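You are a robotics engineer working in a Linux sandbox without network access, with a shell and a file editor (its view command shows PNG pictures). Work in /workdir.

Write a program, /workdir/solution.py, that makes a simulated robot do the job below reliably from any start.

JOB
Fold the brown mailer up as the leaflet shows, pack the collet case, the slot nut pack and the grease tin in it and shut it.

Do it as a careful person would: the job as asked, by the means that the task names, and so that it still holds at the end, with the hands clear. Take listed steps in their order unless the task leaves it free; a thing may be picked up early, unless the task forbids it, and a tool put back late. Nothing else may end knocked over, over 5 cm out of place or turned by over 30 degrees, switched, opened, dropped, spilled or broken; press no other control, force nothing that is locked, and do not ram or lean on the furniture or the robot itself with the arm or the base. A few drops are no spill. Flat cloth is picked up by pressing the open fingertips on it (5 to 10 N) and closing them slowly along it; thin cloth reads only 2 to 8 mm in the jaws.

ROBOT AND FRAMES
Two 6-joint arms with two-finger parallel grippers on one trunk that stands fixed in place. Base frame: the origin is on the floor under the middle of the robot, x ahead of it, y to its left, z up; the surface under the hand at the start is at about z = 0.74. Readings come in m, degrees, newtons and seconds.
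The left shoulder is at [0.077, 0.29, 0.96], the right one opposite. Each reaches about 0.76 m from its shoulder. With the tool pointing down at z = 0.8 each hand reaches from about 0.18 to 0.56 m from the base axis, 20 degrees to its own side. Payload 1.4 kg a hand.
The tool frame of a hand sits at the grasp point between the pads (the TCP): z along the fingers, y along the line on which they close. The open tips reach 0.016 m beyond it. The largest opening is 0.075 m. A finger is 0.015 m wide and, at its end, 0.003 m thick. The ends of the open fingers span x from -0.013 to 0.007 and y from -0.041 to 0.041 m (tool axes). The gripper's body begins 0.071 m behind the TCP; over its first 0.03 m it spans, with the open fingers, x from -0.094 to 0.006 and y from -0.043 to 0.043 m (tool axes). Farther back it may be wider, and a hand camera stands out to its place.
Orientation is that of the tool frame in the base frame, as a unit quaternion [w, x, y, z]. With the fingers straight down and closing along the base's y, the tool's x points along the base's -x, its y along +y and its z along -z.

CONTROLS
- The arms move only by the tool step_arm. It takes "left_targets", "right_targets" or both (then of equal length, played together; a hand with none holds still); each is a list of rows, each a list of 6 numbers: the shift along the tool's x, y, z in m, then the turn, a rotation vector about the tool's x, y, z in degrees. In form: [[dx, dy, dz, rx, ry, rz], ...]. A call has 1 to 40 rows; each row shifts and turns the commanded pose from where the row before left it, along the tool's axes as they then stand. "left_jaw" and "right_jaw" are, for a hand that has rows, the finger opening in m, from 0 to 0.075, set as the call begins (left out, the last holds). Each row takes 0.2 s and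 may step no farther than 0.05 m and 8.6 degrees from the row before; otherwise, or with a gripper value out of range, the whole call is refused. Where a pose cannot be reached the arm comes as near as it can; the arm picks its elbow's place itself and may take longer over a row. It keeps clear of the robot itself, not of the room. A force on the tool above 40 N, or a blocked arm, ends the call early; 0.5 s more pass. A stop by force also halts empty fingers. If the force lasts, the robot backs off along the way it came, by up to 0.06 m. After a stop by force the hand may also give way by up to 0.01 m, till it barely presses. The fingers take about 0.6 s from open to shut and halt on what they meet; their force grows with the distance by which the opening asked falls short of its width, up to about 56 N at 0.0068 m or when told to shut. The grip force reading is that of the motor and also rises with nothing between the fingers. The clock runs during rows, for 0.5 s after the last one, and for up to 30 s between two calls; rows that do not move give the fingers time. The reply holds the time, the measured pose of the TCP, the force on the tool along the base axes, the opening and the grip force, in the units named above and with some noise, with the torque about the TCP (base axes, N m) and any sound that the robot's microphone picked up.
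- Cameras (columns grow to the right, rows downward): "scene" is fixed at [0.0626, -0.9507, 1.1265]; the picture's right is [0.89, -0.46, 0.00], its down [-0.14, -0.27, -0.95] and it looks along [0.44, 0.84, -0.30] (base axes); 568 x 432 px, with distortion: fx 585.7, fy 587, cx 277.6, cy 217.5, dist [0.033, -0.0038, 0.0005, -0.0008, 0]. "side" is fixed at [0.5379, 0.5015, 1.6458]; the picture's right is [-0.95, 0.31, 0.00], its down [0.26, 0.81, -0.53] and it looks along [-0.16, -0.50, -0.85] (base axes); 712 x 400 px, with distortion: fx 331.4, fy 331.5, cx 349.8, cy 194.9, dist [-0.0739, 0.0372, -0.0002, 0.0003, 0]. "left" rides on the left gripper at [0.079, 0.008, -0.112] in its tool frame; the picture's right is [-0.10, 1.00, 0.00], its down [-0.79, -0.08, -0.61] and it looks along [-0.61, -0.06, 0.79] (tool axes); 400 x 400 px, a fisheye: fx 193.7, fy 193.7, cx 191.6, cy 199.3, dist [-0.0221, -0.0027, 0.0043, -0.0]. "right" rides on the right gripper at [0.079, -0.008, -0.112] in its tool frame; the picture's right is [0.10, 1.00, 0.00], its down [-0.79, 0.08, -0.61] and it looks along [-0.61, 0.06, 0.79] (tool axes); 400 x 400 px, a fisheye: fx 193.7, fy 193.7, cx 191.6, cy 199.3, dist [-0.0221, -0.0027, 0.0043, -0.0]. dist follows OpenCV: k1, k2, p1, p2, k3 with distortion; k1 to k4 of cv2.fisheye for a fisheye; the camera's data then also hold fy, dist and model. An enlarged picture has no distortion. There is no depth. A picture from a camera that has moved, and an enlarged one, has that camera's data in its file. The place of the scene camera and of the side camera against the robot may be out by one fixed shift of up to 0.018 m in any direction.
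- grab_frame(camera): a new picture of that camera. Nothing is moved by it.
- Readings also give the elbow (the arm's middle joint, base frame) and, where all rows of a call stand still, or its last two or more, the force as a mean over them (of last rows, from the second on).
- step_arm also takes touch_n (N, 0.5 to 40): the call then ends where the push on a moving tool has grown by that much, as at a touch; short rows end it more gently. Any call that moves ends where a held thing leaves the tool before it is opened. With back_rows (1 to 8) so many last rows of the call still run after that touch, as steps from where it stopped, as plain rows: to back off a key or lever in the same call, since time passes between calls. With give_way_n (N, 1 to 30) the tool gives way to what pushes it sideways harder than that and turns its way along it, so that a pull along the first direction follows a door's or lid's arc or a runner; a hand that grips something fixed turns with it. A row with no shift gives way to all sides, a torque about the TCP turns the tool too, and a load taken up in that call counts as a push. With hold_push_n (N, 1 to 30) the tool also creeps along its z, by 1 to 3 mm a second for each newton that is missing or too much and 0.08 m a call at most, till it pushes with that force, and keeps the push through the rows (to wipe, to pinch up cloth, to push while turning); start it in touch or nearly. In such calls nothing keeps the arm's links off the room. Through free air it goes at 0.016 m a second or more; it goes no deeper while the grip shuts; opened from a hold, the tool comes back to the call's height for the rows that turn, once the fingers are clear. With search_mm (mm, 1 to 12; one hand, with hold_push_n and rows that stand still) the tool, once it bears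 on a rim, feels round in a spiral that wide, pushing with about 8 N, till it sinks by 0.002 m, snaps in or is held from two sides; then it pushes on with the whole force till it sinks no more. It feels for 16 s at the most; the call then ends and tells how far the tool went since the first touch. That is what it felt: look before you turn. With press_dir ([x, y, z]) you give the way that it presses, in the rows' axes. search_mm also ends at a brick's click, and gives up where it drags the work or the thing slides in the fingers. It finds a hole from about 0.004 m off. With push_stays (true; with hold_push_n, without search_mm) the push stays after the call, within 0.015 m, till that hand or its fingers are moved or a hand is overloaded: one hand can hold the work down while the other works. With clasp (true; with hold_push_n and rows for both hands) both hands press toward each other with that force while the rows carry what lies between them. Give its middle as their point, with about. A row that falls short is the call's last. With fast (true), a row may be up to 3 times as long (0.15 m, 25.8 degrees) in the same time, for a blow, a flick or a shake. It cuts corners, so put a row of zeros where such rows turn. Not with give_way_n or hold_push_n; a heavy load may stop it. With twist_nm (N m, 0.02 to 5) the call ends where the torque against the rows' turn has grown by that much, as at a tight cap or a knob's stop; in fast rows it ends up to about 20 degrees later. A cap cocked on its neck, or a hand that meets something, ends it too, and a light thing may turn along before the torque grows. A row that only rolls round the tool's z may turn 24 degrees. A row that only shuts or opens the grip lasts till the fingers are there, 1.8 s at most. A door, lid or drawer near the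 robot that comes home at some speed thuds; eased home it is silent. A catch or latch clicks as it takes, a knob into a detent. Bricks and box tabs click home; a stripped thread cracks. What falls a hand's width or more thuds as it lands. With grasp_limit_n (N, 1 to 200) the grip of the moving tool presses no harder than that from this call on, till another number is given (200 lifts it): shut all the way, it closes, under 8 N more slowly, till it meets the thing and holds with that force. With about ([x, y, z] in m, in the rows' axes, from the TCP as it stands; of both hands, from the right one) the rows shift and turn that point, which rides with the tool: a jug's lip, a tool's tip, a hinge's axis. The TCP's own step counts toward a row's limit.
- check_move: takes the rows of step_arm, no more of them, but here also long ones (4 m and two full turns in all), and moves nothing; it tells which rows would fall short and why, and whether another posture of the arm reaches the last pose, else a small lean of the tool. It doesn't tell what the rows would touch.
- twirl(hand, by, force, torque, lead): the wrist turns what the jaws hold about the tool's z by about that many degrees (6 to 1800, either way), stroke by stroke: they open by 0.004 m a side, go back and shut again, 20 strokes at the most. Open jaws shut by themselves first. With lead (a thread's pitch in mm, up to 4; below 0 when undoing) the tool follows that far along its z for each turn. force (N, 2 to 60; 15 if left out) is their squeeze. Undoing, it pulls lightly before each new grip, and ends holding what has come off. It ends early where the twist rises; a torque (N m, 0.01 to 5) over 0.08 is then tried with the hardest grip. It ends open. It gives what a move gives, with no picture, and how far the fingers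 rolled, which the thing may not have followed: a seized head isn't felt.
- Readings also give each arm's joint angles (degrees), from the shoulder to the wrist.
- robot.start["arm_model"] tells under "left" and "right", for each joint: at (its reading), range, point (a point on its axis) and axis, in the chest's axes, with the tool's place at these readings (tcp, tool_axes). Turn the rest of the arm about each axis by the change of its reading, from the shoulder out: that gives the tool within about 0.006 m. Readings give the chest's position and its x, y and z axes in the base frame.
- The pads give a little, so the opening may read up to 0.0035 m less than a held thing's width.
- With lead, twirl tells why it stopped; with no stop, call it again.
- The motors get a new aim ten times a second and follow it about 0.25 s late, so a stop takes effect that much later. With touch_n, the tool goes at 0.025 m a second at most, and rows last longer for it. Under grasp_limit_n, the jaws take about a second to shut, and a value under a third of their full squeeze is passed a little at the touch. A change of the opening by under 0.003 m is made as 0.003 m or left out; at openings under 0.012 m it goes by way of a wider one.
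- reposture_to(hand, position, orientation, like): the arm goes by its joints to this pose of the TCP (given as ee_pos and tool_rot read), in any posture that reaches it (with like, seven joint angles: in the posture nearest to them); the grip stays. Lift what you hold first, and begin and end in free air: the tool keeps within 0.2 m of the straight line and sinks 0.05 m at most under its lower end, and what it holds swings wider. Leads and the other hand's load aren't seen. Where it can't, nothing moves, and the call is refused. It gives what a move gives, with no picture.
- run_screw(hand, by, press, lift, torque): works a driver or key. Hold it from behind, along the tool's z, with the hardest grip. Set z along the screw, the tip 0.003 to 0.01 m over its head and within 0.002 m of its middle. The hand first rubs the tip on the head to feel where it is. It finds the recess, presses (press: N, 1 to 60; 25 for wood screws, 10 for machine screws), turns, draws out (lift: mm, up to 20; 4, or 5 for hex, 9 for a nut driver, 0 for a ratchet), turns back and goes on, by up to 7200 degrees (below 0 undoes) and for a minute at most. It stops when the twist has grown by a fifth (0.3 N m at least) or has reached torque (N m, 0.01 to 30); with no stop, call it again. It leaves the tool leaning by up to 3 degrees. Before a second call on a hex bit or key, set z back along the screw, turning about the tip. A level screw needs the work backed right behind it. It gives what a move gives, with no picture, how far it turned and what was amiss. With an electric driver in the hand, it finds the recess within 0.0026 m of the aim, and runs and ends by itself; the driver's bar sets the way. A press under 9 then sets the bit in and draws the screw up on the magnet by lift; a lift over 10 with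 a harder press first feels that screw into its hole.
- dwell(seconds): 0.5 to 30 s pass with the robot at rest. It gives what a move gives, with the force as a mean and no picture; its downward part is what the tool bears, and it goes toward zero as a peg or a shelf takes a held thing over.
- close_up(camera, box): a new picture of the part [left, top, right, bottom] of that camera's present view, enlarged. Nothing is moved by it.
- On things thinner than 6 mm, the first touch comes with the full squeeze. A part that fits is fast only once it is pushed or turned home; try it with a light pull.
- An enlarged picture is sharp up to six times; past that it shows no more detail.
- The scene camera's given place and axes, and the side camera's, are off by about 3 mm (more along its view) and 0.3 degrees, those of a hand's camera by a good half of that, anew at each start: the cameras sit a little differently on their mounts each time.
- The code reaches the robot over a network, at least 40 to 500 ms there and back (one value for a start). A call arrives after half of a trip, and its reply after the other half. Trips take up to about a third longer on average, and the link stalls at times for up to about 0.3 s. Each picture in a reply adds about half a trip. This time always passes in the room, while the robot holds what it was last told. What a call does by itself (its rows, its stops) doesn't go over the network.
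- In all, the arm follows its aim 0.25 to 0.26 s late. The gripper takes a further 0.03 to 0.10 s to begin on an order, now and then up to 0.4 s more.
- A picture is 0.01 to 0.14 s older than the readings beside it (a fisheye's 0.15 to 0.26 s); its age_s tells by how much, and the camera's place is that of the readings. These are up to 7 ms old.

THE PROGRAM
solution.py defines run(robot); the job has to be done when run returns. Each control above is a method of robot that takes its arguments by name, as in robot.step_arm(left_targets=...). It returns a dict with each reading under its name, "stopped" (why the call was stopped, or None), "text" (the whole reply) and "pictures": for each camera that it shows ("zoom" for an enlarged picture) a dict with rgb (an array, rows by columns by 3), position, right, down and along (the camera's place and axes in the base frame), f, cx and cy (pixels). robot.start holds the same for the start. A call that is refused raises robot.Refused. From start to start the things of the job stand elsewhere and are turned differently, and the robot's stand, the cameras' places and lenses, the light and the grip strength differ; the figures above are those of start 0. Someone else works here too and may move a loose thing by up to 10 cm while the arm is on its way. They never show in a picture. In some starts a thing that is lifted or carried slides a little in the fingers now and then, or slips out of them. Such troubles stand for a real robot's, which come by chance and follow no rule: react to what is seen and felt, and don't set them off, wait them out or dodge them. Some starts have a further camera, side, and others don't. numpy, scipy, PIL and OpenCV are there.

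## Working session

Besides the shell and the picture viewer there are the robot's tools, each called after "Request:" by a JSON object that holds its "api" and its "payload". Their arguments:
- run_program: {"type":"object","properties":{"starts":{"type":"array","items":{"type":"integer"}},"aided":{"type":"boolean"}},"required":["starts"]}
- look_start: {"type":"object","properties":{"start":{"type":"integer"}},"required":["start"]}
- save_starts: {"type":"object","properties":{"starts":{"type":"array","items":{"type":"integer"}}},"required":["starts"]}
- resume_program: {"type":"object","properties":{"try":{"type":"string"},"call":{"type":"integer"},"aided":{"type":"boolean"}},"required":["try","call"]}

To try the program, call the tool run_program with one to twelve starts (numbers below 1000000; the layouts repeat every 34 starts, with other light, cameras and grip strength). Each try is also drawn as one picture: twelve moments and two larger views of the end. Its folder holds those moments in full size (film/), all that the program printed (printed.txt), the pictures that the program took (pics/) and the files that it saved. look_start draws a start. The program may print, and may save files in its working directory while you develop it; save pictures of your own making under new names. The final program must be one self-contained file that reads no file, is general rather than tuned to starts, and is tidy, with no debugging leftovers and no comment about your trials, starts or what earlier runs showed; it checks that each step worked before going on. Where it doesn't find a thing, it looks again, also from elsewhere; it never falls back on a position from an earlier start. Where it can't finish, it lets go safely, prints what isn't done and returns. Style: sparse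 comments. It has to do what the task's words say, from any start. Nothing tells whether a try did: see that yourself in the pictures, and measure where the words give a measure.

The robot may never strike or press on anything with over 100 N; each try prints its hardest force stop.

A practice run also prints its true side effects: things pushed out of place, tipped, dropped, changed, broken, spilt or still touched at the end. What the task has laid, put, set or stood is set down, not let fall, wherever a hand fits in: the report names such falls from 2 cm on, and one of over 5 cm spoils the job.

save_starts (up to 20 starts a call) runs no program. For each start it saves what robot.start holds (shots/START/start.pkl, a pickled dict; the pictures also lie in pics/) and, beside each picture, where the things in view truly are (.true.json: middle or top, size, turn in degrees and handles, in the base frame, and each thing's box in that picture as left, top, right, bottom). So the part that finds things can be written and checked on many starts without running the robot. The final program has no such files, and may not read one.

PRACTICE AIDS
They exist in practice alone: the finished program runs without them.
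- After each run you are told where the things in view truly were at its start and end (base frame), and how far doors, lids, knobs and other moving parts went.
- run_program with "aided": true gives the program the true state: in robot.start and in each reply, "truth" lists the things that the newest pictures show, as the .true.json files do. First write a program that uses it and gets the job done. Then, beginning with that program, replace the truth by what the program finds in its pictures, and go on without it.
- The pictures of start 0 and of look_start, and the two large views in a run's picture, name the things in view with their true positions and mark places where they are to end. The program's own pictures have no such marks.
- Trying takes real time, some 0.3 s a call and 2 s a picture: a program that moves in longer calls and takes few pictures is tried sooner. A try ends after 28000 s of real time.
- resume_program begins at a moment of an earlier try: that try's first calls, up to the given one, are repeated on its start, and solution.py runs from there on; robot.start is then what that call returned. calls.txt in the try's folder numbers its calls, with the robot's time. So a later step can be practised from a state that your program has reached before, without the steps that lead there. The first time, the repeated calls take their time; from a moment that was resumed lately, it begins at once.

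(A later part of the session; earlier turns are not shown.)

```bash
cd /workdir && cat src/e_job.py src/f_move.py src/h_pack.py
```

```text
# ---------------------------------------------------------------- the job: where things are, and looking at them
# Poses near the mailer are written for the left hand in the mailer's frame and mirrored for the right.
CORNER = A([6, 0, 16.])
ALONG = A([1, 0, 0.])
MIDDLE = A([0, 45, 0.])
END = {LEFT: 'L', RIGHT: 'R'}
SIGHTS = ((180, 30, -90, 380), (-90, 25, -90, 360), (225, 45, 300, 340), (170, 55, 250, 330), (180, 50, 180, 330),
          (150, 40, 170, 330), (200, 12, 200, 290), (-90, 35, 180, 340), (-20, 20, -90, 280), (200, 25, 320, 300))


def flat(x, y, yaw):
    return np.r_[x, y, yaw, np.zeros(len(CREASES))]


class Job:
    def __init__(self, robot):
        self.rig = Rig(robot)
        self.arms = self.left, self.right = self.rig.arms
        self.views = [View(arm, robot.start['pictures'][arm.name]) for arm in self.arms]
        self.things = [Thing('collet case', 'blue', (64, 42, 20), (49, -3), -10), Thing('slot nut pack', 'white', (56, 38, 22), (-51, -5), 10),
                       Thing('grease tin', 'red', (44, 44, 19), (-2, -12), 0)]
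        self.bench, self.stations, self.slips = None, (), []
        self.locate(flat(380, 0, -90))

    def locate(self, state):
        self.state, self.centre, self.axes = np.r_[state[:2], wrap(state[2]), state[3:]], A([*state[:2], 0]), Rz(state[2])
        self.angles = dict(zip(CREASES, state[3:]))
        points = rims(state)[0]
        self.raised = points[points[:, 2] > 10]

    def other(self, arm):
        return self.right if arm is self.left else self.left

    def at(self, arm, place, R, at=TIP, push=NO_FORCE):
        axes, hand = self.axes * [arm.side, 1, 1], A([1, arm.side, 1])
        return Pose(self.centre + axes @ place, axes @ R * hand, at * hand, axes @ push)

    def local(self, arm, at=TIP):
        return (arm.point(at * A([1, arm.side, 1])) - self.centre) @ self.axes * [arm.side, 1, 1]

    def on_panel(self, arm, name, angles, place, R, at=TIP, push=NO_FORCE, upright=False):
        """A pose given in the flat frame of a panel; an upright hand does not turn with the panel."""
        turn, shift = panel_frames(angles)[name]
        return self.at(arm, turn @ place + shift, R if upright else turn @ R, at, turn @ push)

    def shift(self, arm, *steps, **options):
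        """Let off any push, then move the hand on by these steps without turning it."""
        p, R = arm.pose(arm.goal)
        places = p + R @ TIP + np.cumsum([(0, 0, 0), *steps], 0) * [arm.side, 1, 1] @ self.axes.T
        if arm.push.any():
            with suppress(Trouble):
                self.rig.move(arm, Pose(places[0], R), rest=0)
        self.rig.move(arm, *(Pose(place, R) for place in places[1:]), **options)

    def gaps(self, arm, q, jaw=75, floor=-20, things=()):
        """Least distances of the hand from the room, the robot's mounting plate, the floor, raised panels and things."""
        centres, radii = hull(arm.side, q, jaw)
        x, _, z = centres.T
        plate = np.hypot(np.maximum(x - 150, 0), np.maximum(abs(z - 130) - 35, 0))
        points = np.vstack([self.raised, *(thing.points() for thing in things), UP * 9999])
        loose = np.linalg.norm(centres[:, None] - points, axis=2).min(1)
        return (A([self.bench.room(centres), np.r_[plate[:-4], 4 * [999]], z - floor, loose]) - radii).min(1)

    def ease(self, arm, pose, **more):
        """How freely the arm takes a pose: its room in mm, or twice its leeway in degrees if that is less."""
        q = inverse(arm.side, *pose.tool())
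        q = q - arm.fix[:6]
        return 2 * leeway(q) if leeway(q) < 0 else min(2 * leeway(q), *self.gaps(arm, q + arm.fix[:6], **more))

    def rest(self, arm):
        return Pose((300, 330 * arm.side, 205), lean(180, 0, 180))

    def travel(self, goals, jaws=None, rest=1):
        """Swing through free air, by way of higher or nearer poses where the direct way is not free."""
        def lack(arm, *poses):
            joints = [arm.goal + arm.fix[:6], *(inverse(arm.side, *pose.tool()) for pose in poses)]
            gaps = A([self.gaps(arm, q, floor=25) for a, b in zip(joints, joints[1:]) for q in np.linspace(a, b, 11)])
            return max(0, *np.minimum(gaps[[0, -1]].min(0) - 3, 20) - gaps.min(0), *(-leeway(q) - 4 for q in joints[1:-1]))

        for arm, goal in goals.items():
            p, R = arm.pose(arm.goal)
            up, back = (Pose(p + step, R, np.zeros(3)) for step in (UP * 50, UP * 50 - ALONG * 70))
            over, short = (Pose(goal.place + step, goal.R, goal.at) for step in (UP * 50, UP * 50 - ALONG * 70))
            ways = sorted((first + middle + last for middle in ((), (self.rest(arm),)) for last in ((), (over,), (short,))
                           for first in ((), (up,), (back,))), key=len)
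            way = next((way for way in ways if not lack(arm, *way, goal)), None)
            for pose in min(ways, key=lambda way: lack(arm, *way, goal)) if way is None else way:
                self.rig.swing({arm: pose})
        self.rig.swing(goals, jaws, rest)

    def look(self, arm):
        return View(arm, self.rig.call('grab_frame', camera=arm.name)['pictures'][arm.name])

    def sight(self, arm, target, toward, tilt, camera, distance):
        """A pose from which the hand's camera sees the target above its fingers."""
        R = Rz(-90) * [arm.side, 1, 1] @ lean(toward, tilt, camera) * [1, arm.side, 1]
        return Pose(target, R, arm.mount[0] + A([-.39, 0, .92]) * distance)

    def tour(self, arm):
        """Views of the flat mailer from as many postures of one arm as the room allows."""
        target, views = np.clip(self.centre + self.axes @ MIDDLE, (330, -50, 0), (430, 120, 0)), []
        for sight in SIGHTS:
            poses = (self.sight(arm, target + step, *sight) for step in ((0, 0, 0), (-40, 0, 0), (40, 0, 0), (0, 60, 0), (-40, 60, 0), (-80, 30, 0)))
            pose = next((pose for pose in poses if self.ease(arm, pose, floor=40) > 18 and self.clear_of_leaflet(arm, pose)), None)
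            if pose:
                with suppress(Trouble):
                    self.travel({arm: pose}, rest=2)
                    arm.learn_lag()
                    views.append(self.look(arm))
        self.travel({arm: self.rest(arm)})
        return views

    def look_from_both_sides(self, nearer=0):
        middle, poses = np.clip(self.centre + self.axes @ MIDDLE, (370, -60, 0), (450, 140, 0)), {}
        for arm in self.arms:
            R = askew(90 * arm.side, 30, 180, 8)
            choice = [Pose(middle + (x - nearer, arm.side * 205, 190), R) for x in (25, 0, -25, -50, -75, -100)]
            poses[arm] = max(choice, key=lambda pose: min(self.ease(arm, pose), 20))
        self.travel(poses, {arm: 75 for arm in poses}, rest=2)
        return [self.look(arm) for arm in poses]

    def survey(self):
        """Find the bench and the mailer, and calibrate both arms on the flat mailer."""
        self.bench = Bench(self.views)
        for tries_left in (2, 1, 0):
            self.locate(find_flat_mailer(self.views))
            self.travel({arm: self.rest(arm) for arm in self.arms}, {arm: 75 for arm in self.arms})
            self.views += self.tour(self.left) + self.tour(self.right) + self.look_from_both_sides()
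            state = self.state.copy()
            good = calibrate(self.views, state)
            tell(self, f'good {[int(view in good) for view in self.views]}')
            # The last look of the left hand agrees only if the mailer has lain still all along.
            if min(sum(view.arm is arm for view in good) for arm in self.arms) > 3 and (self.views[-2] in good or not tries_left):
                self.locate(state)
                self.bench = Bench(self.views)
                return
            for arm in self.arms:
                arm.fix = np.zeros(18)
            self.views = self.look_from_both_sides(40)
        raise Trouble('the flat mailer is not seen well enough to calibrate the arms')

    def clear_of_leaflet(self, arm, pose):
        centres, radii = hull(arm.side, inverse(arm.side, *pose.tool()), 75)
        return (self.bench.room(centres) - radii).min() > 50

    def inspect(self, changed=None):
        """Look from both sides and fit the mailer; `changed` gives the expected angle and its spread for creases just worked."""
        before, guess, spread = self.state, self.state.copy(), np.r_[8, 8, 4, np.full(len(CREASES), 2.)]
        for name, (angle, doubt) in (changed or {}).items():
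            guess[3 + CREASES.index(name)], spread[3 + CREASES.index(name)] = angle, doubt
        self.locate(guess)
        for nearer in (0, 50, 25):
            try:
                self.views = self.look_from_both_sides(nearer)
            except Trouble as trouble:
                print(f'looking at the mailer: {trouble}')
                self.back_off()
                continue
            for start, doubt in self.hunches(guess, spread):
                state, wrong = fit_mailer(self.views, start, doubt, np.r_[start[:3], before[3:]])
                tell(self, f'fit {wrong:.3f}') if wrong > .008 else 0
                if wrong < .015:
                    return self.locate(state)
        self.locate(before)
        raise Trouble('the mailer does not look as it should')

    def hunches(self, guess, spread):
        """Where to start fitting the mailer, and how freely: as expected first, then ever farther afield."""
        yield guess, spread
        if abs(guess[3:]).max() < 30:
            yield np.r_[find_flat_mailer(self.views)[:3], guess[3:]], np.maximum(spread, 4)
        yield guess, np.r_[48, 48, 24, spread[3:]]
        yield guess, np.r_[24, 24, 12, np.where(spread[3:] > 0, np.maximum(2 * spread[3:], 12), 0)]

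    def back_off(self):
        """Let go and draw both hands out of the work."""
        for arm in sorted(self.arms, key=lambda arm: np.linalg.norm(arm.push)):
            arm.goal, arm.push = arm.q, NO_FORCE
            if arm.point()[2] < 170 or self.gaps(arm, arm.q).min() < 10:
                with suppress(Trouble):
                    self.rig.send({arm: [arm.row(arm.q)] * 4}, {arm: arm.width + 16})
                place, R = arm.point(), arm.pose()[1]
                back, out = -45 * R[:, 2], A([0, 50 * arm.side, 0])
                ways = [[Pose(place + step, R), Pose(place + step + UP * 60, R)] for step in (back, back / 2 + UP * 20, out + UP * 20, out + 30 * ALONG)]
                with suppress(Trouble):
                    self.rig.move(arm, *max(ways, key=lambda way: min(self.ease(arm, way[1]), self.ease(arm, way[0]) + 20, 15)), speed=60)
            arm.adrift = True

    def attempt(self, what, step, expected, done, tries=3, needed=True):
        """Do a step and look at the mailer, again if need be, until the step's result shows."""
        for _ in range(tries):
            if done():
                return
            try:
                step()
            except Trouble as trouble:
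                print(f'{what}: {trouble}')
                self.back_off()
            self.inspect(expected)
        if needed and not done():
            raise Trouble(f'{what} failed')


# ---------------------------------------------------------------- making room and bringing the mailer round
DIP = 26
BITE = 11
# Places on the flat mailer's edge that a fingertip can push, with the edge's outward direction.
EDGES = [(s * u, v, 90 - s * (90 - normal)) for s in (1, -1) for u, v, normal in (
    (204.2, 0, 0), (140, 76, 0), (140, -76, 0), (125.8, 171, 0), (128, 95.5, 60), (128, -95.5, -60), (104, 196.7, 70),
    (50, -106.6, -90), (40, 257.3, 90))]
# Where the fingers come low while folding.
LANES = [(s * u, v) for s in (1, -1) for u, v in ((235, -25), (235, 35), (170, -75), (170, 60), (160, 170), (0, 260), (110, 260))]


def clasps():
    """Pairs of edge places that face each other, with the direction from the first to the second and the edges' own."""
    for *a, out_a in EDGES:
        for *b, out_b in EDGES:
            way = np.degrees(np.arctan2(b[1] - a[1], b[0] - a[0]))
            skews = wrap(A([out_a + 180, out_b]) - way)
            if abs(skews).max() < 24 and a != b:
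                yield A([(*a, 0), (*b, 0)]), way, skews


def distance_to(states, spots):
    """For each cell of the table, how far it is from the mailer in these states and from fingers at these spots."""
    free = np.ones(GRID.shape[:2], 'u1')
    for state in states:
        for outline in np.split(rims(state)[0], CUTS):
            cv2.fillPoly(free, [cells(outline)[:, ::-1].copy()], 0)
    for spot in spots:
        cv2.circle(free, cells(spot)[::-1].tolist(), 35 // CELL, 0, -1)
    return cv2.distanceTransform(free, cv2.DIST_L2, 5) * CELL


class Station:
    """Where the mailer may lie for a step: ranges of x and y, and spheres round it (u, v, z, radius) that must clear the room."""

    def __init__(self, bench, xs, ys, outposts, wish):
        self.bench, self.outposts = bench, A(outposts, float)
        self.xs, self.ys = np.maximum(xs, bench.near + 85), np.minimum(ys, bench.left - 250)
        places = [A([x, y, -90]) for x in np.linspace(*self.xs, 5) for y in np.linspace(*self.ys, 12)]
        self.goal = max(places, key=lambda place: self.room(place) - np.linalg.norm((place[:2] - wish[:2]) * (.3, .06)))

    def room(self, state):
        centres = self.outposts[:, :3] @ Rz(state[2]).T + (*state[:2], 0)
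        return min((self.bench.room(centres) - self.outposts[:, 3]).min(), 22)

    def suits(self, state):
        x, y, yaw = state[:3]
        return (self.xs[0] - 5 < x < self.xs[1] + 9 and self.ys[0] - 18 < y < self.ys[1] + 10 and abs(yaw + 90) < 4.5
                and self.room(state) > self.room(self.goal) - 9)


class Mover(Job):
    def find(self, thing, arm=None):
        """Make sure where a thing lies: from where the arm stands, else in the last views, else by looking around."""
        def seen(views):
            if thing.refine(views, allowed):
                return True
            thing.search(views, allowed)
            return thing.refine(views, allowed)

        last, allowed = thing.place, self.bench.on_table(GRID) & (self.bench.off_leaflet(GRID) > 5)
        if seen([self.look(arm)] if arm else self.views):
            return
        targets = [(x, y, 0) for y in (-250, 300, 0, -450) for x in (400, 520)]
        for target in targets if last is None else [last, *targets]:
            hand = self.left if target[1] > self.centre[1] else self.right
            poses = [self.sight(hand, target, *sight) for sight in SIGHTS]
            pose = max(poses, key=lambda pose: min(self.ease(hand, pose, floor=60), 25))
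            if self.ease(hand, pose, floor=60) > 10:
                self.travel({self.other(hand): self.rest(self.other(hand))})
                self.travel({hand: pose}, rest=2)
                if seen([self.look(hand)]):
                    return
        raise Trouble(f'the {thing.name} is not to be found')

    def grasp(self, thing, place, heading, dip, height=0, push=0):
        """Jaws across a thing, the camera toward `heading`; the tool point is the middle of its underside."""
< truncated lines 283-315 >
...     place, yaw, opening = thing.place, thing.yaw, thing.size[1] + 22
            self.travel({self.other(arm): self.rest(self.other(arm))})
            self.travel({arm: self.grasp(thing, place, heading, dip, 60)}, {arm: opening}, rest=2)
            self.find(thing, arm)
            turn = 0 if thing.round else wrap(2 * (thing.yaw - yaw)) / 2
            if np.linalg.norm(thing.place - place) > 15 or abs(turn) > 15:
                continue
            place, heading = thing.place, heading + turn
            with suppress(Trouble):
                self.rig.move(arm, self.grasp(thing, place, heading, dip, 28), speed=60, rest=0)
                self.rig.settle(arm)
                self.rig.move(arm, self.grasp(thing, place, heading, dip), speed=30)
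                self.rig.grip(arm, thing.size[1] - 4.5, 5)
                self.carry(arm, thing, self.grasp(thing, place, heading, dip, height), speed=60)
                return arm, heading, dip
            self.rig.grip(arm, 75)
            self.rig.move(arm, self.grasp(thing, place, heading, dip, 70), speed=60, rest=2)
            self.find(thing, arm)
        raise Trouble(f'the {thing.name} cannot be picked up')

    def put_down(self, arm, thing, dip):
        """Lower a thing to the table where it is, if the hand still has it, and lift the hand."""
        at, (p, R) = self.grasp(thing, UP, 0, dip).at, arm.pose(arm.goal)
        thing.place, thing.yaw = (p + R @ at) * (1, 1, 0), np.degrees(np.arctan2(R[1, 0], R[0, 0]))
        if self.holds(arm, thing):
            low = Pose(thing.place, R, at)
            with suppress(Trouble):
                self.rig.move(arm, low, Pose(thing.place, R, at, -3 * UP), speed=25)
            self.rig.move(arm, low, jaw=thing.size[1] + 16, rest=3)
        self.rig.move(arm, Pose(thing.place + UP * 60, R, at), speed=60, rest=2)

    def park(self, thing, now, later):
        """Set a thing down where it is out of the way now and, if it can be, later as well."""
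        held = self.pick_up(thing, (DIP, 38, 12, 0, -15), self.arms, 40)
        if not held:
            raise Trouble(f'the {thing.name} is out of reach')
        arm, heading, dip = held
        start, apart = thing.place, np.full(now.shape, 130.)
        for other in self.things:
            if other is not thing and other.place is not None:
                apart = np.minimum(apart, np.linalg.norm(GRID - other.place, axis=2))
        merit = np.minimum(later, 75) + apart / 3 - np.linalg.norm(GRID - start, axis=2) / 25 + np.minimum(self.bench.room(GRID), 130) / 6
        merit[(now < thing.radius + 18) | (apart < 85) | ~self.bench.on_table(GRID, thing.radius + 15)] = -np.inf
        spots, merit = GRID[::4, ::4].reshape(-1, 3), merit[::4, ::4].ravel()
        order = np.argsort(-merit)[:np.isfinite(merit).sum()]
        choices = ((spot, turn, bow) for spot in spots[order] for turn in (180, 180 - 35 * arm.side, 180 - 70 * arm.side, 180 + 35 * arm.side)
                   if min(self.grasp_ease(arm, thing, spot, turn, d) for d in (dip, DIP)) > 14 for bow in (0, 50, 100))
        for spot, turn, bow in choices:
            way = [self.grasp(thing, start + (spot - start) * s - ALONG * bow * sin(180 * s ** .6), heading + (turn - heading) * s, dip, 40)
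                   for s in np.linspace(0, 1, 10)[1:]]
            if min(self.ease(arm, pose, jaw=thing.size[1]) for pose in way) > 2 and self.bench.room(A([pose.place for pose in way])).min() > thing.radius:
                break
        else:
            spot, turn, way = start, heading, [self.grasp(thing, start, heading, dip, 40)]
        with suppress(Trouble):
            self.carry(arm, thing, *way, self.grasp(thing, spot, turn, dip, 12), speed=90, rest=0)
        self.put_down(arm, thing, dip)
        self.find(thing, arm)
        if spot is start:
            raise Trouble(f'there is no room to put the {thing.name} aside')

    def clear(self, now, later):
        """Move aside whatever lies in the area needed now; True if anything had to be moved."""
        moved = False
        for _ in range(8):
            blocking = [thing for thing in self.things if now[tuple(cells(thing.place))] < thing.radius + 6]
            if not blocking:
                return moved
            self.park(max(blocking, key=lambda thing: self.best_grasp(thing, (DIP, 12), self.arms)[1]), now, later)
            moved = True
        raise Trouble('the things cannot be got out of the way')

    def span(self):
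        """Jaw opening for sliding the mailer: narrower once the lid stands, to keep the hands off its wings."""
        return 44 if self.angles['back'] > 30 else 75

    def pad(self, arm, clasp, state, dip, gap=0, height=0, down=0., squeeze=0., pull=NO_FORCE):
        """The outer finger's pad against the flat mailer's edge."""
        (spots, way, skews), axes, k = clasp, Rz(state[2]), self.arms.index(arm)
        R = Rz(skews[k]) @ askew(way + 90 + 90 * arm.side, np.degrees(9.2 / self.span()), way - 90, dip)
        inward = arm.side * unit(spots[1] - spots[0])
        place = (*state[:2], height) + axes @ (spots[k] - inward * gap) - ALONG * max(height - 10, 0) / 3
        return Pose(place, axes @ R, fingertip(R, -inward, self.span()), axes @ inward * squeeze + pull - down * UP)

    def stroke(self, clasp, path):
        """How far along a path this clasp can take the mailer, and each hand's dip."""
        def reach(arm, dip):
            for k, state in enumerate(path):
                pose = self.pad(arm, clasp, state, dip, 8)
                if abs(wrap(state[2] + clasp[1] + 90)) > 48 or not self.bench.on_table(pose.place, 12) or self.ease(arm, pose) < 9:
                    return k
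            return len(path)

        best = [max((reach(arm, dip), -dip) for dip in (3, 14, 26)) for arm in self.arms]
        return min(best)[0] - 1, [-dip for _, dip in best]

    def routes(self, goal):
        """Ways to the goal on which the mailer clears the leaflet and the wall, the shortest first."""
        def middle(state):
            return A([*(state[:2] + (Rz(state[2]) @ MIDDLE)[:2]), state[2]])

        def room(path):
            return min(self.bench.room(outline @ Rz(yaw).T + (x, y, 0)).min() for x, y, yaw in path)

        outline, start, end = rims(flat(0, 0, 0))[0][::4], middle(self.state), middle(goal)
        end[2] = start[2] + wrap(end[2] - start[2])
        turns = [start[:2], end[:2], *((x, end[1] + y) for x in np.minimum((400, 440), self.bench.wall - 238) for y in (-40, 0, 40, 80, 120))]
        ways = [[start, end], *([start, (*turn, start[2]), (*turn, end[2]), end] for turn in turns)]
        ways += [[start, (*turn, (start[2] + end[2]) / 2), end] for turn in turns[2:]]
        paths = []
        for way in map(A, ways):
            path = [start]
            for a, b in zip(way, way[1:]):
                path += list(np.linspace(a, b, 1 + int(np.ceil(np.linalg.norm((b - a) / (25, 25, 7)))))[1:])
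            paths.append(A([(*(point[:2] - (Rz(point[2]) @ MIDDLE)[:2]), point[2]) for point in path]))
        least = min(room(paths[0][[0, -1]]) - 2, 10)
        return sorted((path for path in paths if room(path) > least), key=len)

    def plan(self, goal):
        """The strokes that bring the mailer to its goal: each a clasp, the dips and a path."""
        plans = []
        for path in self.routes(goal):
            strokes = []
            while len(path) > 1:
                _, (steps, dips), clasp = max(((found[0] - abs(clasp[2]).max() / 10 - 5 * self.slips.count(clasp[0].tolist()) + 3 * (found[0] == len(path) - 1), found, clasp) for clasp in clasps()
                                               for found in [self.stroke(clasp, path)]), key=lambda choice: (choice[1][0] > 0, choice[0]))
                if steps < 1:
                    break
                strokes.append((clasp, dips, path[:steps + 1]))
                path = path[steps:]
            else:
                plans.append(strokes)
                if len(strokes) == 1 or len(plans) == 3:
                    break
        if not plans:
            raise Trouble('the mailer cannot be brought within reach')
        return min(plans, key=len)

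    def drag(self, clasp, dips, path):
        """Clasp the flat mailer between two finger pads and slide it along a path."""
        def hands(state, *how, pulls=(NO_FORCE, NO_FORCE)):
            return {arm: self.pad(arm, clasp, state, dip, *how, pull=pull) for arm, dip, pull in zip(self.arms, dips, pulls)}

        def through(*stages, **options):
            return self.rig.lines({arm: [stage[arm] for stage in stages] for arm in self.arms}, **options)

        here, end = path[0], path[-1]
        self.travel(hands(here, 9, 45), {arm: self.span() for arm in self.arms})
        through(hands(here, 9, 10), rest=0)
        through(hands(here, 9, 0), hands(here, 9, 0, 3), speed=25)
        through(hands(here, 0, 0, 3, 2), hands(here, 0, 0, 2, 6), speed=25)
        for k, (a, b) in enumerate(zip(path, path[1:])):
            tips = [arm.point(pose.at) for arm, pose in hands(a).items()]
            tell(self, f'span {np.linalg.norm(tips[1] - tips[0]) - np.linalg.norm(clasp[0][1] - clasp[0][0]):.0f} z {tips[0][2]:.1f} {tips[1][2]:.1f}') if k < 2 else 0
            if np.linalg.norm(tips[1] - tips[0]) < np.linalg.norm(clasp[0][1] - clasp[0][0]) - 32:
                raise Trouble('a finger slips off the edge')
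            steps = (*(b - a)[:2], 0) + clasp[0] @ (Rz(b[2]) - Rz(a[2])).T
            through(hands(b, 0, 0, 1, 6, pulls=[.8 * step / (np.linalg.norm(step) + 2) for step in steps]), speed=60, rest=0)
            self.locate(np.r_[b, self.state[3:]])
        through(hands(end, 0, 0, .8, 5), hands(end, 0, 2, 0, 1), hands(end, 10, 4), hands(end, 14, 45), speed=50)

    def choose_stations(self):
        """Where the mailer is to lie while its long walls are raised, for its ears and sides, and for packing."""
        first = Station(self.bench, (376, 388), (20, 75), ((126, 202, 86, 22), (235, 60, 20, 10), (140, 105, 0, 5), (77, 257, 0, 0)), (384, 35))
        second = Station(self.bench, (362, 386), (20, 135), ((274, 85, 58, 22), (335, 22, 42, 22), (356, 35, 179, 52), (374, 15, 171, 52)), first.goal)
        third = Station(self.bench, (390, 394), (20, 70), ((228, 23, 72, 22), (283, 73, 176, 26), (308, 23, 212, 52)), (392, 35))
        self.stations = first, second, third

    def square_up(self, station):
        """Slide the mailer, one or both long walls raised, by the ends of its flat sides."""
        def slide():
            count = 2 + int(np.linalg.norm((self.state[:3] - station.goal) / (25, 25, 7)))
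            self.drag((A([(-204.2, 0, 0), (204.2, 0, 0)]), 0, (0, 0)), (3, 3), np.linspace(self.state[:3], station.goal, count))

        if all(abs(self.angles['outer' + end]) + abs(self.angles['top' + end] + self.angles['inner' + end]) < 7 for end in 'LR'):
            self.attempt('squaring the mailer up', slide, {wall: (self.angles[wall], 4) for wall in ('back', 'front')},
                         lambda: station.suits(self.state), 2, needed=False)

    def arrange(self):
        """Bring the mailer before the robot with its lid away from it, and put the things out of the way."""
        self.choose_stations()
        goal, second = (station.goal for station in self.stations[:2])
        lanes = [(x, y, 0) + Rz(yaw) @ (u, v, 0) for x, y, yaw in (goal, second) for u, v in LANES]
        for _ in range(20):
            for thing in self.things:
                self.find(thing)
            if self.stations[0].suits(self.state):
                self.work_area = distance_to([self.state, flat(*second)], lanes)
                if not self.clear(self.work_area, self.work_area):
                    return
                self.inspect()
                continue
            strokes = self.plan(goal)
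            areas = [([flat(*state) for state in path], [self.pad(arm, clasp, state, 0, 8).place for state in path for arm in self.arms])
                     for clasp, _, path in strokes]
            later = distance_to(sum((area[0] for area in areas), [flat(*second)]), sum((area[1] for area in areas), lanes))
            if self.clear(distance_to(*areas[0]), later):
                self.inspect()
                continue
            clasp, dips, path = strokes[0]
            try:
                self.drag(clasp, dips, path)
            except Trouble as trouble:
                print(f'sliding the mailer: {trouble}')
                self.back_off()
            self.inspect()
            if (abs(wrap(self.state[:3] - path[-1])) > (20, 20, 8)).any():
                self.slips.append(clasp[0].tolist())
        raise Trouble('the mailer cannot be brought into place')


# ---------------------------------------------------------------- packing
class Packer(Folder):
    def over_berth(self, thing, height, u=None, back=0, push=0):
        R = self.axes @ Ry(thing.tilt) @ askew(180, 0, -90, DIP)
        place = self.centre + self.axes @ (thing.berth[0] if u is None else u, thing.berth[1] - back, height)
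        return Pose(place, R, self.grasp(thing, place, 0, DIP).at, -push * UP)

    def stow(self, thing):
        """Fetch a thing and set it down in its berth."""
        held = self.pick_up(thing, (DIP,), self.arms, 45)
        if not held:
            return self.park(thing, self.work_area, self.work_area)
        rig, arm, floor = self.rig, held[0], 3 + thing.size[1] / 2 * abs(sin(thing.tilt))
        try:
            self.travel({arm: self.over_berth(thing, 50, -190 * arm.side, 12)})
            self.carry(arm, thing, self.over_berth(thing, 78, -160 * arm.side, 12), self.over_berth(thing, 76, back=12),
                       self.over_berth(thing, 62, back=3), self.over_berth(thing, 40), speed=70)
        except Trouble as trouble:
            print(f'carrying the {thing.name}: {trouble}')
            with suppress(Trouble):
                rig.move(arm, self.over_berth(thing, 80, -190 * arm.side, 12), speed=60)
            self.put_down(arm, thing, DIP)
            return self.find(thing, arm)
        with suppress(Trouble):
            rig.settle(arm)
            rig.move(arm, self.over_berth(thing, floor + 10), speed=50, rest=0)
            rig.move(arm, self.over_berth(thing, floor), self.over_berth(thing, floor, push=3), speed=25)
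        tell(self, 'down', arm, self.over_berth(thing, 0).at * [1, arm.side, 1])
        rig.move(arm, self.over_berth(thing, floor), jaw=thing.size[1] + 6, rest=3)
        rig.move(arm, self.over_berth(thing, 40), self.over_berth(thing, 70, back=8), speed=60, rest=0)
        rig.move(arm, self.over_berth(thing, 90, -190 * arm.side, 20))
        thing.place = None

    def pack(self):
        for thing in self.things:
            self.attempt(f'packing the {thing.name}', lambda: self.stow(thing), None, lambda: thing.place is None, 5)
            tell(self, str(where(self)))
```

```bash
cd /workdir && sed -n 62,118p src/f_move.py; cat src/j_main.py; cat src/c_robot.py
```

```text
        last, allowed = thing.place, self.bench.on_table(GRID) & (self.bench.off_leaflet(GRID) > 5)
        if seen([self.look(arm)] if arm else self.views):
            return
        targets = [(x, y, 0) for y in (-250, 300, 0, -450) for x in (400, 520)]
        for target in targets if last is None else [last, *targets]:
            hand = self.left if target[1] > self.centre[1] else self.right
            poses = [self.sight(hand, target, *sight) for sight in SIGHTS]
            pose = max(poses, key=lambda pose: min(self.ease(hand, pose, floor=60), 25))
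            if self.ease(hand, pose, floor=60) > 10:
                self.travel({self.other(hand): self.rest(self.other(hand))})
                self.travel({hand: pose}, rest=2)
                if seen([self.look(hand)]):
                    return
        raise Trouble(f'the {thing.name} is not to be found')

    def grasp(self, thing, place, heading, dip, height=0, push=0):
        """Jaws across a thing, the camera toward `heading`; the tool point is the middle of its underside."""
        R = askew(heading - 90, 0, heading, dip)
        at = TIP + R.T @ Rz(heading) @ A([(-15 - thing.berth[1]) * dip / DIP, 0, BITE - thing.size[2]])
        return Pose(place + UP * height, R, at, -push * UP)

    def grasp_ease(self, arm, thing, place, heading, dip):
        others = [other for other in self.things if other is not thing and other.place is not None]
        low = self.ease(arm, self.grasp(thing, place, heading, dip), jaw=thing.size[1] + 22, things=others)
        return low if low < 0 else min(low, self.ease(arm, self.grasp(thing, place, heading, dip, 60)))

    def best_grasp(self, thing, dips, arms):
        """The arm, heading and dip that take a thing most freely, and how freely."""
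        headings = range(60, 301, 20) if thing.round else (thing.yaw % 360, (thing.yaw + 180) % 360)
        options = [(arm, heading, dip) for arm in arms for heading in headings for dip in dips]
        ease, _, best = max((min(self.grasp_ease(arm, thing, thing.place, heading, dip), 22) - abs(dip - DIP) / 12 - abs(heading - 180) / 90
                             + arm.side * (thing.place[1] - 30) / 80, -k, (arm, heading, dip)) for k, (arm, heading, dip) in enumerate(options))
        return best, self.grasp_ease(best[0], thing, thing.place, *best[1:])

    def holds(self, arm, thing):
        return thing.size[1] - 4 < arm.width < thing.size[1] + 3

    def carry(self, arm, thing, *waypoints, **options):
        if self.holds(arm, thing):
            self.rig.move(arm, *waypoints, **options)
        if not self.holds(arm, thing):
            raise Trouble(f'the {thing.name} is not in the hand')

    def pick_up(self, thing, dips, arms, height):
        """Look at a thing from close by, take it and lift it; returns arm, heading and dip, or None if no grasp is free."""
        for _ in range(8):
            (arm, heading, dip), ease = self.best_grasp(thing, dips, arms)
            if ease < 3:
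                return None
            place, yaw, opening = thing.place, thing.yaw, thing.size[1] + 22
            self.travel({self.other(arm): self.rest(self.other(arm))})
            self.travel({arm: self.grasp(thing, place, heading, dip, 60)}, {arm: opening}, rest=2)
            self.find(thing, arm)
            turn = 0 if thing.round else wrap(2 * (thing.yaw - yaw)) / 2
            if np.linalg.norm(thing.place - place) > 15 or abs(turn) > 15:
                continue


def run(robot):
    job = Closer(robot)
    steps = {'finding the mailer': job.survey, 'bringing it into place': job.arrange, 'raising the front wall': job.fold_front,
             'raising the back wall': job.fold_back, 'folding the ears in': job.fold_ears, 'rolling the side walls in': job.fold_sides,
             'packing the things': job.pack, 'shutting the lid': job.shut}
    try:
        for what, step in list(steps.items()):
            step()
            del steps[what]
        print('The mailer is folded, packed and shut.')
    except (Trouble, robot.Refused) as trouble:
        print(f'Stopped: {trouble}. Not done: {", ".join(steps)}.')
        with suppress(Trouble, robot.Refused):
            job.back_off()


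# ---------------------------------------------------------------- the arms
BACKLASH = A([.16, .04, 0, .03, .08, .03])
SAG = A([0, .04, .085, .34, .3, 0]) * 9.8e-3
BENCH = A([380, 0, 0.])
TIP = A([0, 0, 16.])
NO_FORCE = np.zeros(3)


def true_pose(side, q, way, fix):
    """Where the tool is at joint readings q; fix holds the offsets of the joints and of the base."""
    p, R, points, axes = forward(side, q)
    weight = np.zeros(6)
    for centre, kg, last in (((points[1] + points[2]) / 2, 1.5, 2), ((points[2] + points[3]) / 2, 1., 3),
                             (points[4], .8, 4), (p - R @ [30, 0, 90], .6, 6)):
        lever = centre - points[:last]
        weight[:last] += kg * (axes[:last, 1] * lever[:, 0] - axes[:last, 0] * lever[:, 1])
    p, R = forward(side, q + fix[:6] + SAG * weight - BACKLASH * way)[:2]
    tilt = rot(fix[9:12])
    return BENCH + tilt @ (p - BENCH) + fix[6:9], tilt @ R


class Arm:
    """One arm: its calibration, its joint friction and the pose last commanded."""

    def __init__(self, name, side, reading):
        self.name, self.side = name, side
        self.fix = np.zeros(18)
        self.lag = {1: A([.22, .55, .55, .3, .55, .43]), -1: A([.22, 1.05, .3, .65, .38, .5])}
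        self.way = np.zeros(6)
        self.read(reading)
        (p, R), picture = self.shown, reading['pictures'][name]
        self.mount = R.T @ (A(picture['position']) * 1000 - TABLE - p), R.T @ np.c_[picture['right'], picture['down'], picture['along']]
        self.jaw, self.adrift, self.gentle, self.balance = self.width, False, False, None
        self.reset()

    def read(self, reading):
        w, x, y, z = reading[self.name + '_tool_rot']
        self.shown = A(reading[self.name + '_ee_pos']) * 1000 - TABLE, Rotation.from_quat([x, y, z, w]).as_matrix()
        self.q = inverse(self.side, *self.shown)
        self.width, self.squeeze = reading[self.name + '_width'] * 1000, reading[self.name + '_gripper_force']
        self.force = A(reading.get(self.name + '_mean force', reading[self.name + '_wrist_force']))

    def reset(self):
        self.sent, self.goal, self.trim = self.shown, self.q, np.zeros(6)
        self.push = NO_FORCE

    def pose(self, q=None):
        return true_pose(self.side, self.q if q is None else q, self.way, self.fix)

    def point(self, at=TIP):
        p, R = self.pose()
        return p + R @ at

    def solve(self, p, R):
        """Joint readings at which the tool truly has this pose."""
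        pa, Ra = p, R
        for _ in range(3):
            q = inverse(self.side, pa, Ra)
            pt, Rt = self.pose(q)
            pa, Ra = pa + p - pt, R @ Rt.T @ Ra
        return inverse(self.side, pa, Ra)

    def row(self, q, at=TIP, push=NO_FORCE):
        """Command that brings the joints to q against their friction, while the tool point pushes."""
        step = q - self.goal
        turned = (abs(step) > .06) & (np.sign(step) != self.way)
        self.way = np.where(turned, np.sign(step), self.way)
        self.trim = np.where(turned, 0, self.trim)
        self.goal, self.push = q, push
        p, R, points, axes = forward(self.side, q)
        load = np.cross(axes, p + R @ at - points) @ push / STIFFNESS
        lead = np.where(self.way > 0, self.lag[1], self.lag[-1]) * self.way
        return forward(self.side, np.clip(q + load + lead + self.trim, LOW - 1, HIGH + 1))[:2]

    def learn_lag(self):
        """After a move through free air, see how far each joint trails its command."""
        behind = (inverse(self.side, *self.sent) - self.q) * self.way
        for way, lag in self.lag.items():
            lag += np.where(self.way == way, np.clip(behind - lag, -.6, .6) * .25, 0)


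class Pose:
    """The tool point `at` (tool axes) at `place` with orientation R, pushing with `push` newtons."""

    def __init__(self, place, R, at=TIP, push=NO_FORCE):
        self.place, self.R, self.at, self.push = A(place, float), R, A(at, float), A(push, float)

    def tool(self):
        return self.place - self.R @ self.at, self.R


class Rig:
    """Both arms, moved along true world poses."""

    def __init__(self, robot):
        self.robot = robot
        self.left, self.right = Arm('left', LEFT, robot.start), Arm('right', RIGHT, robot.start)
        self.arms = self.left, self.right
        self.reading = robot.start
        self.clicks = 0

    def call(self, control, **arguments):
        reply = getattr(self.robot, control)(**arguments)
        if 'left_ee_pos' in reply:
            self.reading = reply
            self.clicks += sum(line.count('click') for line in reply['text'].split('\n') if 'heard' in line)
            for arm in self.arms:
                arm.read(reply)
        return reply

    def send(self, poses, jaws=None, squeeze=None):
        """Play lists of commanded poses, one list for each arm; `squeeze` limits the grip until the jaws are next set."""
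        poses, options = {arm: list(seq) for arm, seq in poses.items()}, {}
        count = max(map(len, poses.values()))
        rows, path = {arm: [] for arm in poses}, {arm: [arm.sent] for arm in poses}
        for i in range(count):
            steps = {arm: (path[arm][-1], seq[min(i, len(seq) - 1)]) for arm, seq in poses.items()}
            n = max(1 + int(max(np.linalg.norm(p - p0) / 48, np.linalg.norm(rotvec(R0.T @ R)) / 8.3))
                    for (p0, R0), (p, R) in steps.values())
            for arm, ((p0, R0), (p, R)) in steps.items():
                turn = rotvec(R0.T @ R) / n
                for k in range(1, n + 1):
                    rows[arm].append(np.r_[path[arm][-1][1].T @ (p - p0) / n / 1000, turn].tolist())
                    path[arm].append((p0 + (p - p0) * k / n, R0 @ rot(turn * k)))
        for arm, jaw in (jaws or {}).items():
            arm.jaw = float(np.clip(jaw, 0, 75))
            options[arm.name + '_jaw'] = arm.jaw / 1000
            if arm.gentle or squeeze:
                options['grasp_limit_n'], arm.gentle = squeeze or 200, bool(squeeze)
        for first in range(0, max(map(len, rows.values())), 40):
            targets = {arm.name + '_targets': seq[first:first + 40] for arm, seq in rows.items()}
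            reply = self.call('step_arm', **targets, **options)
            short = re.search(r'out of reach.*?row (\d+)', reply['text'])
            if reply['stopped'] or short:
                for arm in self.arms if reply['stopped'] else poses:
                    arm.reset()
                    arm.adrift = True
                    if not reply['stopped']:
                        arm.sent = path[arm][first + int(short[1]) - 1]
                raise Trouble(reply['stopped'] or 'a pose is out of reach')
        for arm in poses:
            arm.sent = path[arm][-1]
        for arm in poses:
            if np.linalg.norm(arm.pose(arm.goal)[0] - arm.pose()[0]) > 25 + 6 * np.linalg.norm(arm.push):
                arm.adrift = True
                if np.linalg.norm(arm.force) < 3:
                    arm.reset()
                raise Trouble(f'the {arm.name} hand is not where it was sent')

    def lines(self, paths, speed=100, jaws=None, rest=1, squeeze=None):
        """Straight lines through each arm's waypoints, in step, at `speed` mm a second."""
        rows = {arm: [] for arm in paths}
        last = {arm: (*arm.pose(arm.goal), arm.push) for arm in paths}
        for goals in zip(*paths.values()):
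            legs, n = {}, 1
            for arm, goal in zip(paths, goals):
                p0, R0, push0 = last[arm]
                start, turn = p0 + R0 @ goal.at, rotvec(R0.T @ goal.R)
                legs[arm], last[arm] = (goal, start, R0, turn, push0), (*goal.tool(), goal.push)
                n = max(n, 1 + int(max(np.linalg.norm(goal.place - start) / (speed * .2),
                                       np.linalg.norm(turn) / min(6, 2 + speed / 25),
                                       np.linalg.norm(goal.push - push0) / (.8 + .25 * np.linalg.norm(push0)))))
            for arm, (goal, start, R0, turn, push0) in legs.items():
                for s in np.arange(1, n + 1) / n:
                    R = R0 @ rot(turn * s)
                    q = arm.solve(start + (goal.place - start) * s - R @ goal.at, R)
                    if leeway(q) < -11:
                        raise Trouble(f'the {arm.name} arm cannot reach')
                    rows[arm].append(arm.row(in_range(arm.side, q, goal.at), goal.at, push0 + (goal.push - push0) * s))
        self.send({arm: seq + seq[-1:] * rest for arm, seq in rows.items()}, jaws, squeeze)

    def move(self, arm, *waypoints, jaw=None, **options):
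        self.lines({arm: waypoints}, jaws=None if jaw is None else {arm: jaw}, **options)

    def swing(self, goals, jaws=None, rest=1):
        """Joint-wise move through free air to one pose for each arm."""
        def rows(arm):
            q0, (p, R) = arm.goal, goals[arm].tool()
            q1 = arm.solve(p, R)
            n = 1 + int(max(abs(q1 - q0).max() / 7, np.linalg.norm(p - arm.pose(q0)[0]) / 35))
            way = [arm.row(q0 + (q1 - q0) * s) for s in np.arange(1, n + 1) / n]
            return way + way[-1:] * rest

        self.send({arm: rows(arm) for arm in goals}, jaws)
        for arm in goals:
            if arm.adrift and np.linalg.norm(arm.force) < 15:
                self.resync(arm)
                self.send({arm: rows(arm)})

    def resync(self, arm):
        """After a stop the robot's command is only roughly known: set it outright, in free air."""
        p, R = arm.shown
        x, y, z, w = Rotation.from_matrix(R).as_quat()
        with suppress(self.robot.Refused):
            reply = self.call('reposture_to', hand=arm.name, position=((p + TABLE + UP * 8) / 1000).tolist(),
                              orientation=[w, x, y, z], like=np.insert(arm.q, 2, 0).tolist())
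            arm.reset()
            if not reply['stopped']:
                arm.sent, arm.adrift = (p + UP * 8, R), False

    def settle(self, arm, within=1.):
        """Take out what joint friction has left of the error, in free air."""
        for _ in range(3):
            goal = arm.goal
            error = goal - arm.q
            if np.linalg.norm(arm.pose(goal)[0] - arm.pose()[0]) < within or abs(error).max() > 3:
                return
            short = np.sign(error) == arm.way
            arm.trim = arm.trim + np.where(short, error, 0)
            arm.goal = np.where(short | (abs(error) < .12), goal, arm.q)
            self.send({arm: [arm.row(goal)] * 2})

    def grip(self, arm, jaw, rows=4):
        self.send({arm: [arm.sent] * rows}, {arm: jaw})

    def wait(self, seconds):
        self.call('dwell', seconds=seconds)
```

```bash
cd /workdir && sed -n 1,60p src/d_vision.py; echo ......; sed -n 215,324p src/d_vision.py; cat dev/b.sh dev/x4.py dev/sum.py dev/strip.py
```

```text
# ---------------------------------------------------------------- seeing
def climb(score, x, steps, halvings=4):
    """Pattern search for the highest score."""
    x = A(x, float)
    best = score(x)
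    for moves in np.diag(A(steps, float))[np.flatnonzero(steps)] * .5 ** np.arange(halvings)[:, None, None]:
        for _ in range(8):
            before = best
            for move in (*moves, *-moves):
                value = score(x + move)
                if value > best:
                    x, best = x + move, value
            if best == before:
                break
    return x, best


def trace(outline, spacing):
    """Points along a closed outline, each with its outward normal."""
    points = []
    for a, b in zip(A(outline, float), np.roll(outline, -1, 0)):
        n = 1 + int(np.linalg.norm(b - a) / spacing)
        points += [(*(a + (b - a) * k / n), *unit((b - a)[::-1] * (1, -1)), k > 0) for k in range(n)]
    return A(points)


class View:
    """A hand camera's picture: its true pose, and its pixels sorted by colour."""

    def __init__(self, arm, picture):
        self.arm, self.q, self.way, self.lens = arm, arm.q, arm.way, picture
        self.eye, self.axes = self.pose(arm.fix)
        rgb = picture['rgb'].astype('f4')
        self.warmth = rgb[..., 0] - rgb[..., 1]
        r, g, b = np.log(cv2.GaussianBlur(rgb, (0, 0), .7) + 8).transpose(2, 0, 1)
        # The green mat sets the white balance. In a camera's first picture it is the greenest large area.
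        shades, greenness = np.dstack([r - g + .52, b - g + .23, g]), 2 * g - r - b
        if arm.balance is None:
            arm.balance = np.median(shades[greenness > np.percentile(greenness, 96) - .12], 0)
        mat = (abs(shades - arm.balance) < (.16, .2, .9)).all(2)
        red, blue, light = (shades - (np.median(shades[mat], 0) if mat.sum() > 2000 else arm.balance) - (.52, .23, 0)).transpose(2, 0, 1)
        self.mat = (red < -.33) & (blue < -.05) & (light > -1.1)
        self.green = (red < -.13) & (blue < -.07) & (light > -1.1)
        glare = (rgb.max(2) > 245) & (rgb.min(2) > 180)
        self.card = (red > .05) & (red < .42) & (blue < -.13) & (light > -.9) & ~glare
        self.colours = {'red': (red > .5) & (light > -1.3), 'blue': (blue > .13) & (red < -.1) & (light > -1.7) & ~glare,
                        'white': (abs(red) < .13) & (abs(blue + .03) < .12) & (light > .22) | glare}
        self.mailer = self.card.astype('f4') - self.green

    def pose(self, fix):
        p, R = true_pose(self.arm.side, self.q, self.way, fix)
        return p + R @ (self.arm.mount[0] + fix[12:15]), R @ rot(fix[15:]) @ self.arm.mount[1]

    def pixels(self, points, nudge=np.zeros(6)):
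        """Columns and rows at which world points appear, with the camera shifted and turned by `nudge`."""
        p = (points - self.eye - nudge[:3]) @ (rot(nudge[3:]) @ self.axes)
        r = np.hypot(p[..., 0], p[..., 1]) + 1e-9
        t, k = np.minimum(np.arctan2(r, p[..., 2]), 1.3), self.lens['dist']
......
def plan_view(views, images, height=0):
    """The sum of one image of each view, as seen from above at that height."""
    return sum(view.sample(image, view.pixels(GRID + UP * height)) for view, image in zip(views, images))


def find_flat_mailer(views):
    seen = np.pad(plan_view(views, [view.card * 1. - view.mat for view in views]), 55).astype('f4')
    best = -np.inf, None
    for yaw in range(0, 360, 6):
        state = np.r_[0, 0, yaw, np.zeros(len(CREASES))]
        shape = np.zeros((111, 111), 'f4')
        for outline in np.split(rims(state)[0], CUTS):
            cv2.fillPoly(shape, [(outline[:, 1::-1] / CELL + 55.5).astype('i4')], 1)
        shape -= .5 * (cv2.dilate(shape, np.ones((9, 9))) - shape)
        match = cv2.matchTemplate(seen, shape, cv2.TM_CCORR)
        if match.max() > best[0]:
            state[:2] = GRID.reshape(-1, 3)[match.argmax(), :2]
            best = match.max(), state
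    return best[1]


class Bench:
    """The table's edges, the wall behind it, and the leaflet that leans back on its stand."""
    SHEET = A([(193 * up, y, 265 * up) for up in np.linspace(0, 1, 33) for y in np.linspace(-420, 0, 42)])

    def __init__(self, views):
        mat = plan_view(views, [view.mat for view in views]) > .3 + .1 * len(views)
        x, y, _ = GRID[cv2.morphologyEx(mat.astype('u1'), cv2.MORPH_OPEN, np.ones((5, 5))) > 0].T
        if len(x) < 2000:
            raise Trouble('the table is not in sight')
        self.near, self.wall = np.percentile(x, (.3, 99.7))
        self.right, self.left = np.percentile(y, (.1, 99.8))
        paper = [view.colours['white'] + .4 * view.card - view.green for view in views]

        def score(place):
            sheet, normal, total = self.SHEET @ Rz(place[2]).T + (*place[:2], 0), Rz(place[2]) @ (-.81, 0, .59), 0
            for view, image in zip(views, paper):
                rays = sheet - view.eye
                total += view.sample(image, view.pixels(sheet)) @ (abs(rays @ normal) / (np.linalg.norm(rays, axis=1) + 30) ** 3)
            return total

        first = max(((self.wall - depth, y, 0) for depth in (280, 220) for y in range(-450, 100, 60)), key=score)
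        place = climb(score, first, (24, 24, 8))[0]
        self.corner, self.axes = A([*place[:2], 0]), Rz(place[2])

    def off_leaflet(self, points):
        depth, along, z = np.moveaxis((points - self.corner) @ self.axes, -1, 0)
        outside = A([(.73 * z - depth) * .81, abs(along + 210) - 210, z - 270])
        return np.linalg.norm(np.maximum(outside, 0), axis=0) + np.minimum(outside.max(0), 0)

    def room(self, points):
        """Distance of each point from the leaflet, the wall, and the door frame past the table's left end."""
        depth, short = self.wall - points[..., 0], self.left + 45 - points[..., 1]
        door = np.hypot(np.maximum(depth - 120, 0), np.maximum(short, 0))
        return np.minimum.reduce([self.off_leaflet(points), depth, door])

    def on_table(self, points, margin=0):
        x, y = points[..., 0], points[..., 1]
        return (x > self.near + margin) & (x < self.wall - margin) & (y < self.left - margin) & (y > self.right + margin)


class Thing:
    """One of the things to pack: its looks, where it lies, and its berth in the mailer."""

    def __init__(self, name, colour, size, berth, tilt):
        self.name, self.colour, self.size, self.berth, self.tilt = name, colour, A(size, float), berth, tilt
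        self.round = size[0] == size[1]
        self.radius = size[0] / 2 if self.round else np.hypot(*size[:2]) / 2
        self.place, self.yaw = None, 0.
        outline = [(cos(a), sin(a)) for a in range(0, 360, 20)] if self.round else [(1, 1), (-1, 1), (-1, -1), (1, -1)]
        self.corners = A([(x / 2, y / 2, z) for z in (1, .66 * self.round) for x, y in outline]) * self.size

    def points(self):
        top = self.corners[:len(self.corners) // 2]
        return np.linspace(top, np.roll(top, 1, 0), 1 if self.round else 6).reshape(-1, 3) * (1, 1, .7) @ Rz(self.yaw).T + self.place

    def outline(self, view, x, y, yaw, scale=1.):
        return cv2.convexHull(view.pixels(self.corners * (scale, scale, 1) @ Rz(yaw).T + (x, y, 0)).astype('f4'))[:, 0]

    def search(self, views, allowed):
        """Roughly where its colour shows as a patch of its own size, if anywhere."""
        def share(image, width):
            return cv2.blur(image, (width // CELL, width // CELL))

        def seen(images):
            return plan_view(views, images, self.size[2])

        bright = seen([view.green | view.card | np.any(list(view.colours.values()), 0) for view in views]) + .3
        own, blue = (seen([view.colours[colour] for view in views]) / bright for colour in (self.colour, 'blue'))
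        score = share(own, 45) - share(own, 105) - (self.colour != 'blue') * 3 * share(blue, 55)
        score[~allowed] = 0
        self.place = GRID.reshape(-1, 3)[score.argmax()] if score.max() > .07 else None

    def refine(self, views, allowed):
        """Fit its outline; False if it is not where it was thought to be."""
        if self.place is None:
            return False
        images = [np.any(list(view.colours.values()), 0) + 1. * view.colours[self.colour] - 2 * (view.mat | view.card) for view in views]

        def score(x):
            return sum(view.overlap(image, [self.outline(view, *x)]) for view, image in zip(views, images))

        turns = (0,) if self.round else (0, 45, 90, 135)
        x, best = max((climb(score, (*self.place[:2], self.yaw + turn), (8, 8, 0 if self.round else 16), 5) for turn in turns), key=lambda fit: fit[1])
        own, around = (sum(v.overlap(v.colours[self.colour], [self.outline(v, *x, scale)]) for v in views) for scale in (1, 1.7))
        other = sum(v.overlap(v.mat | v.card, [self.outline(v, *x)]) for v in views)
        if own < 20 or own < 1.5 * other or around > 1.7 * own or not allowed[tuple(cells(A([*x[:2], 0])))]:
            return False
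        self.place, self.yaw = A([*x[:2], 0]), x[2]
        return True
#!/bin/bash
cd /workdir; cat src/*.py dev/aid.py "$@" > solution.py; python3 -m py_compile solution.py && echo ok
def run(robot): play(robot)
import sys,glob,re
for f in sorted(glob.glob(f'/workdir/runs/{sys.argv[1]}_*/log.txt'), key=lambda f:int(re.search(r'start(\d+)',f)[1])):
    L=open(f).read().split('\n'); st={}; stage='-'; ev=[]
    for l in L:
        if '|' in l:
            for k,v in re.findall(r'(\w+)=(-?\d+)(?![/\d])',l.split('|')[1]): st[k]=int(v)
        m=re.match(r'== saved (\w) at call (\d+) t=(\d+)',l)
        if m: stage=m[1]; ev.append(f'{m[1]}{m[2]}')
        elif re.match(r'[a-zF].*: |FAILED|too many',l): ev.append('<'+re.sub(r'stopped in row \d+ ','',l)[:85]+'>')
        elif 'passed its limit' in l: ev.append('<'+re.sub(r'.*?(\[\d+\]).*(left|right).*at (\d+ N).*',r'\1 \2 \3',l)+'>')
    print(f.split('/')[3][4:], f"lid={st.get('lid')} tuck={st.get('tuck')}", ' '.join(ev))
import glob, re
s = ''.join(open(f).read() for f in sorted(glob.glob('/workdir/src/*.py')))
s = ''.join(l for l in s.splitlines(True) if not re.match(r'\s*tell\(', l))
assert 'tell(' not in s
open('/workdir/solution.py', 'w').write(s); compile(s, 'solution.py', 'exec'); print('final', s.count('\n'), 'lines')
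```

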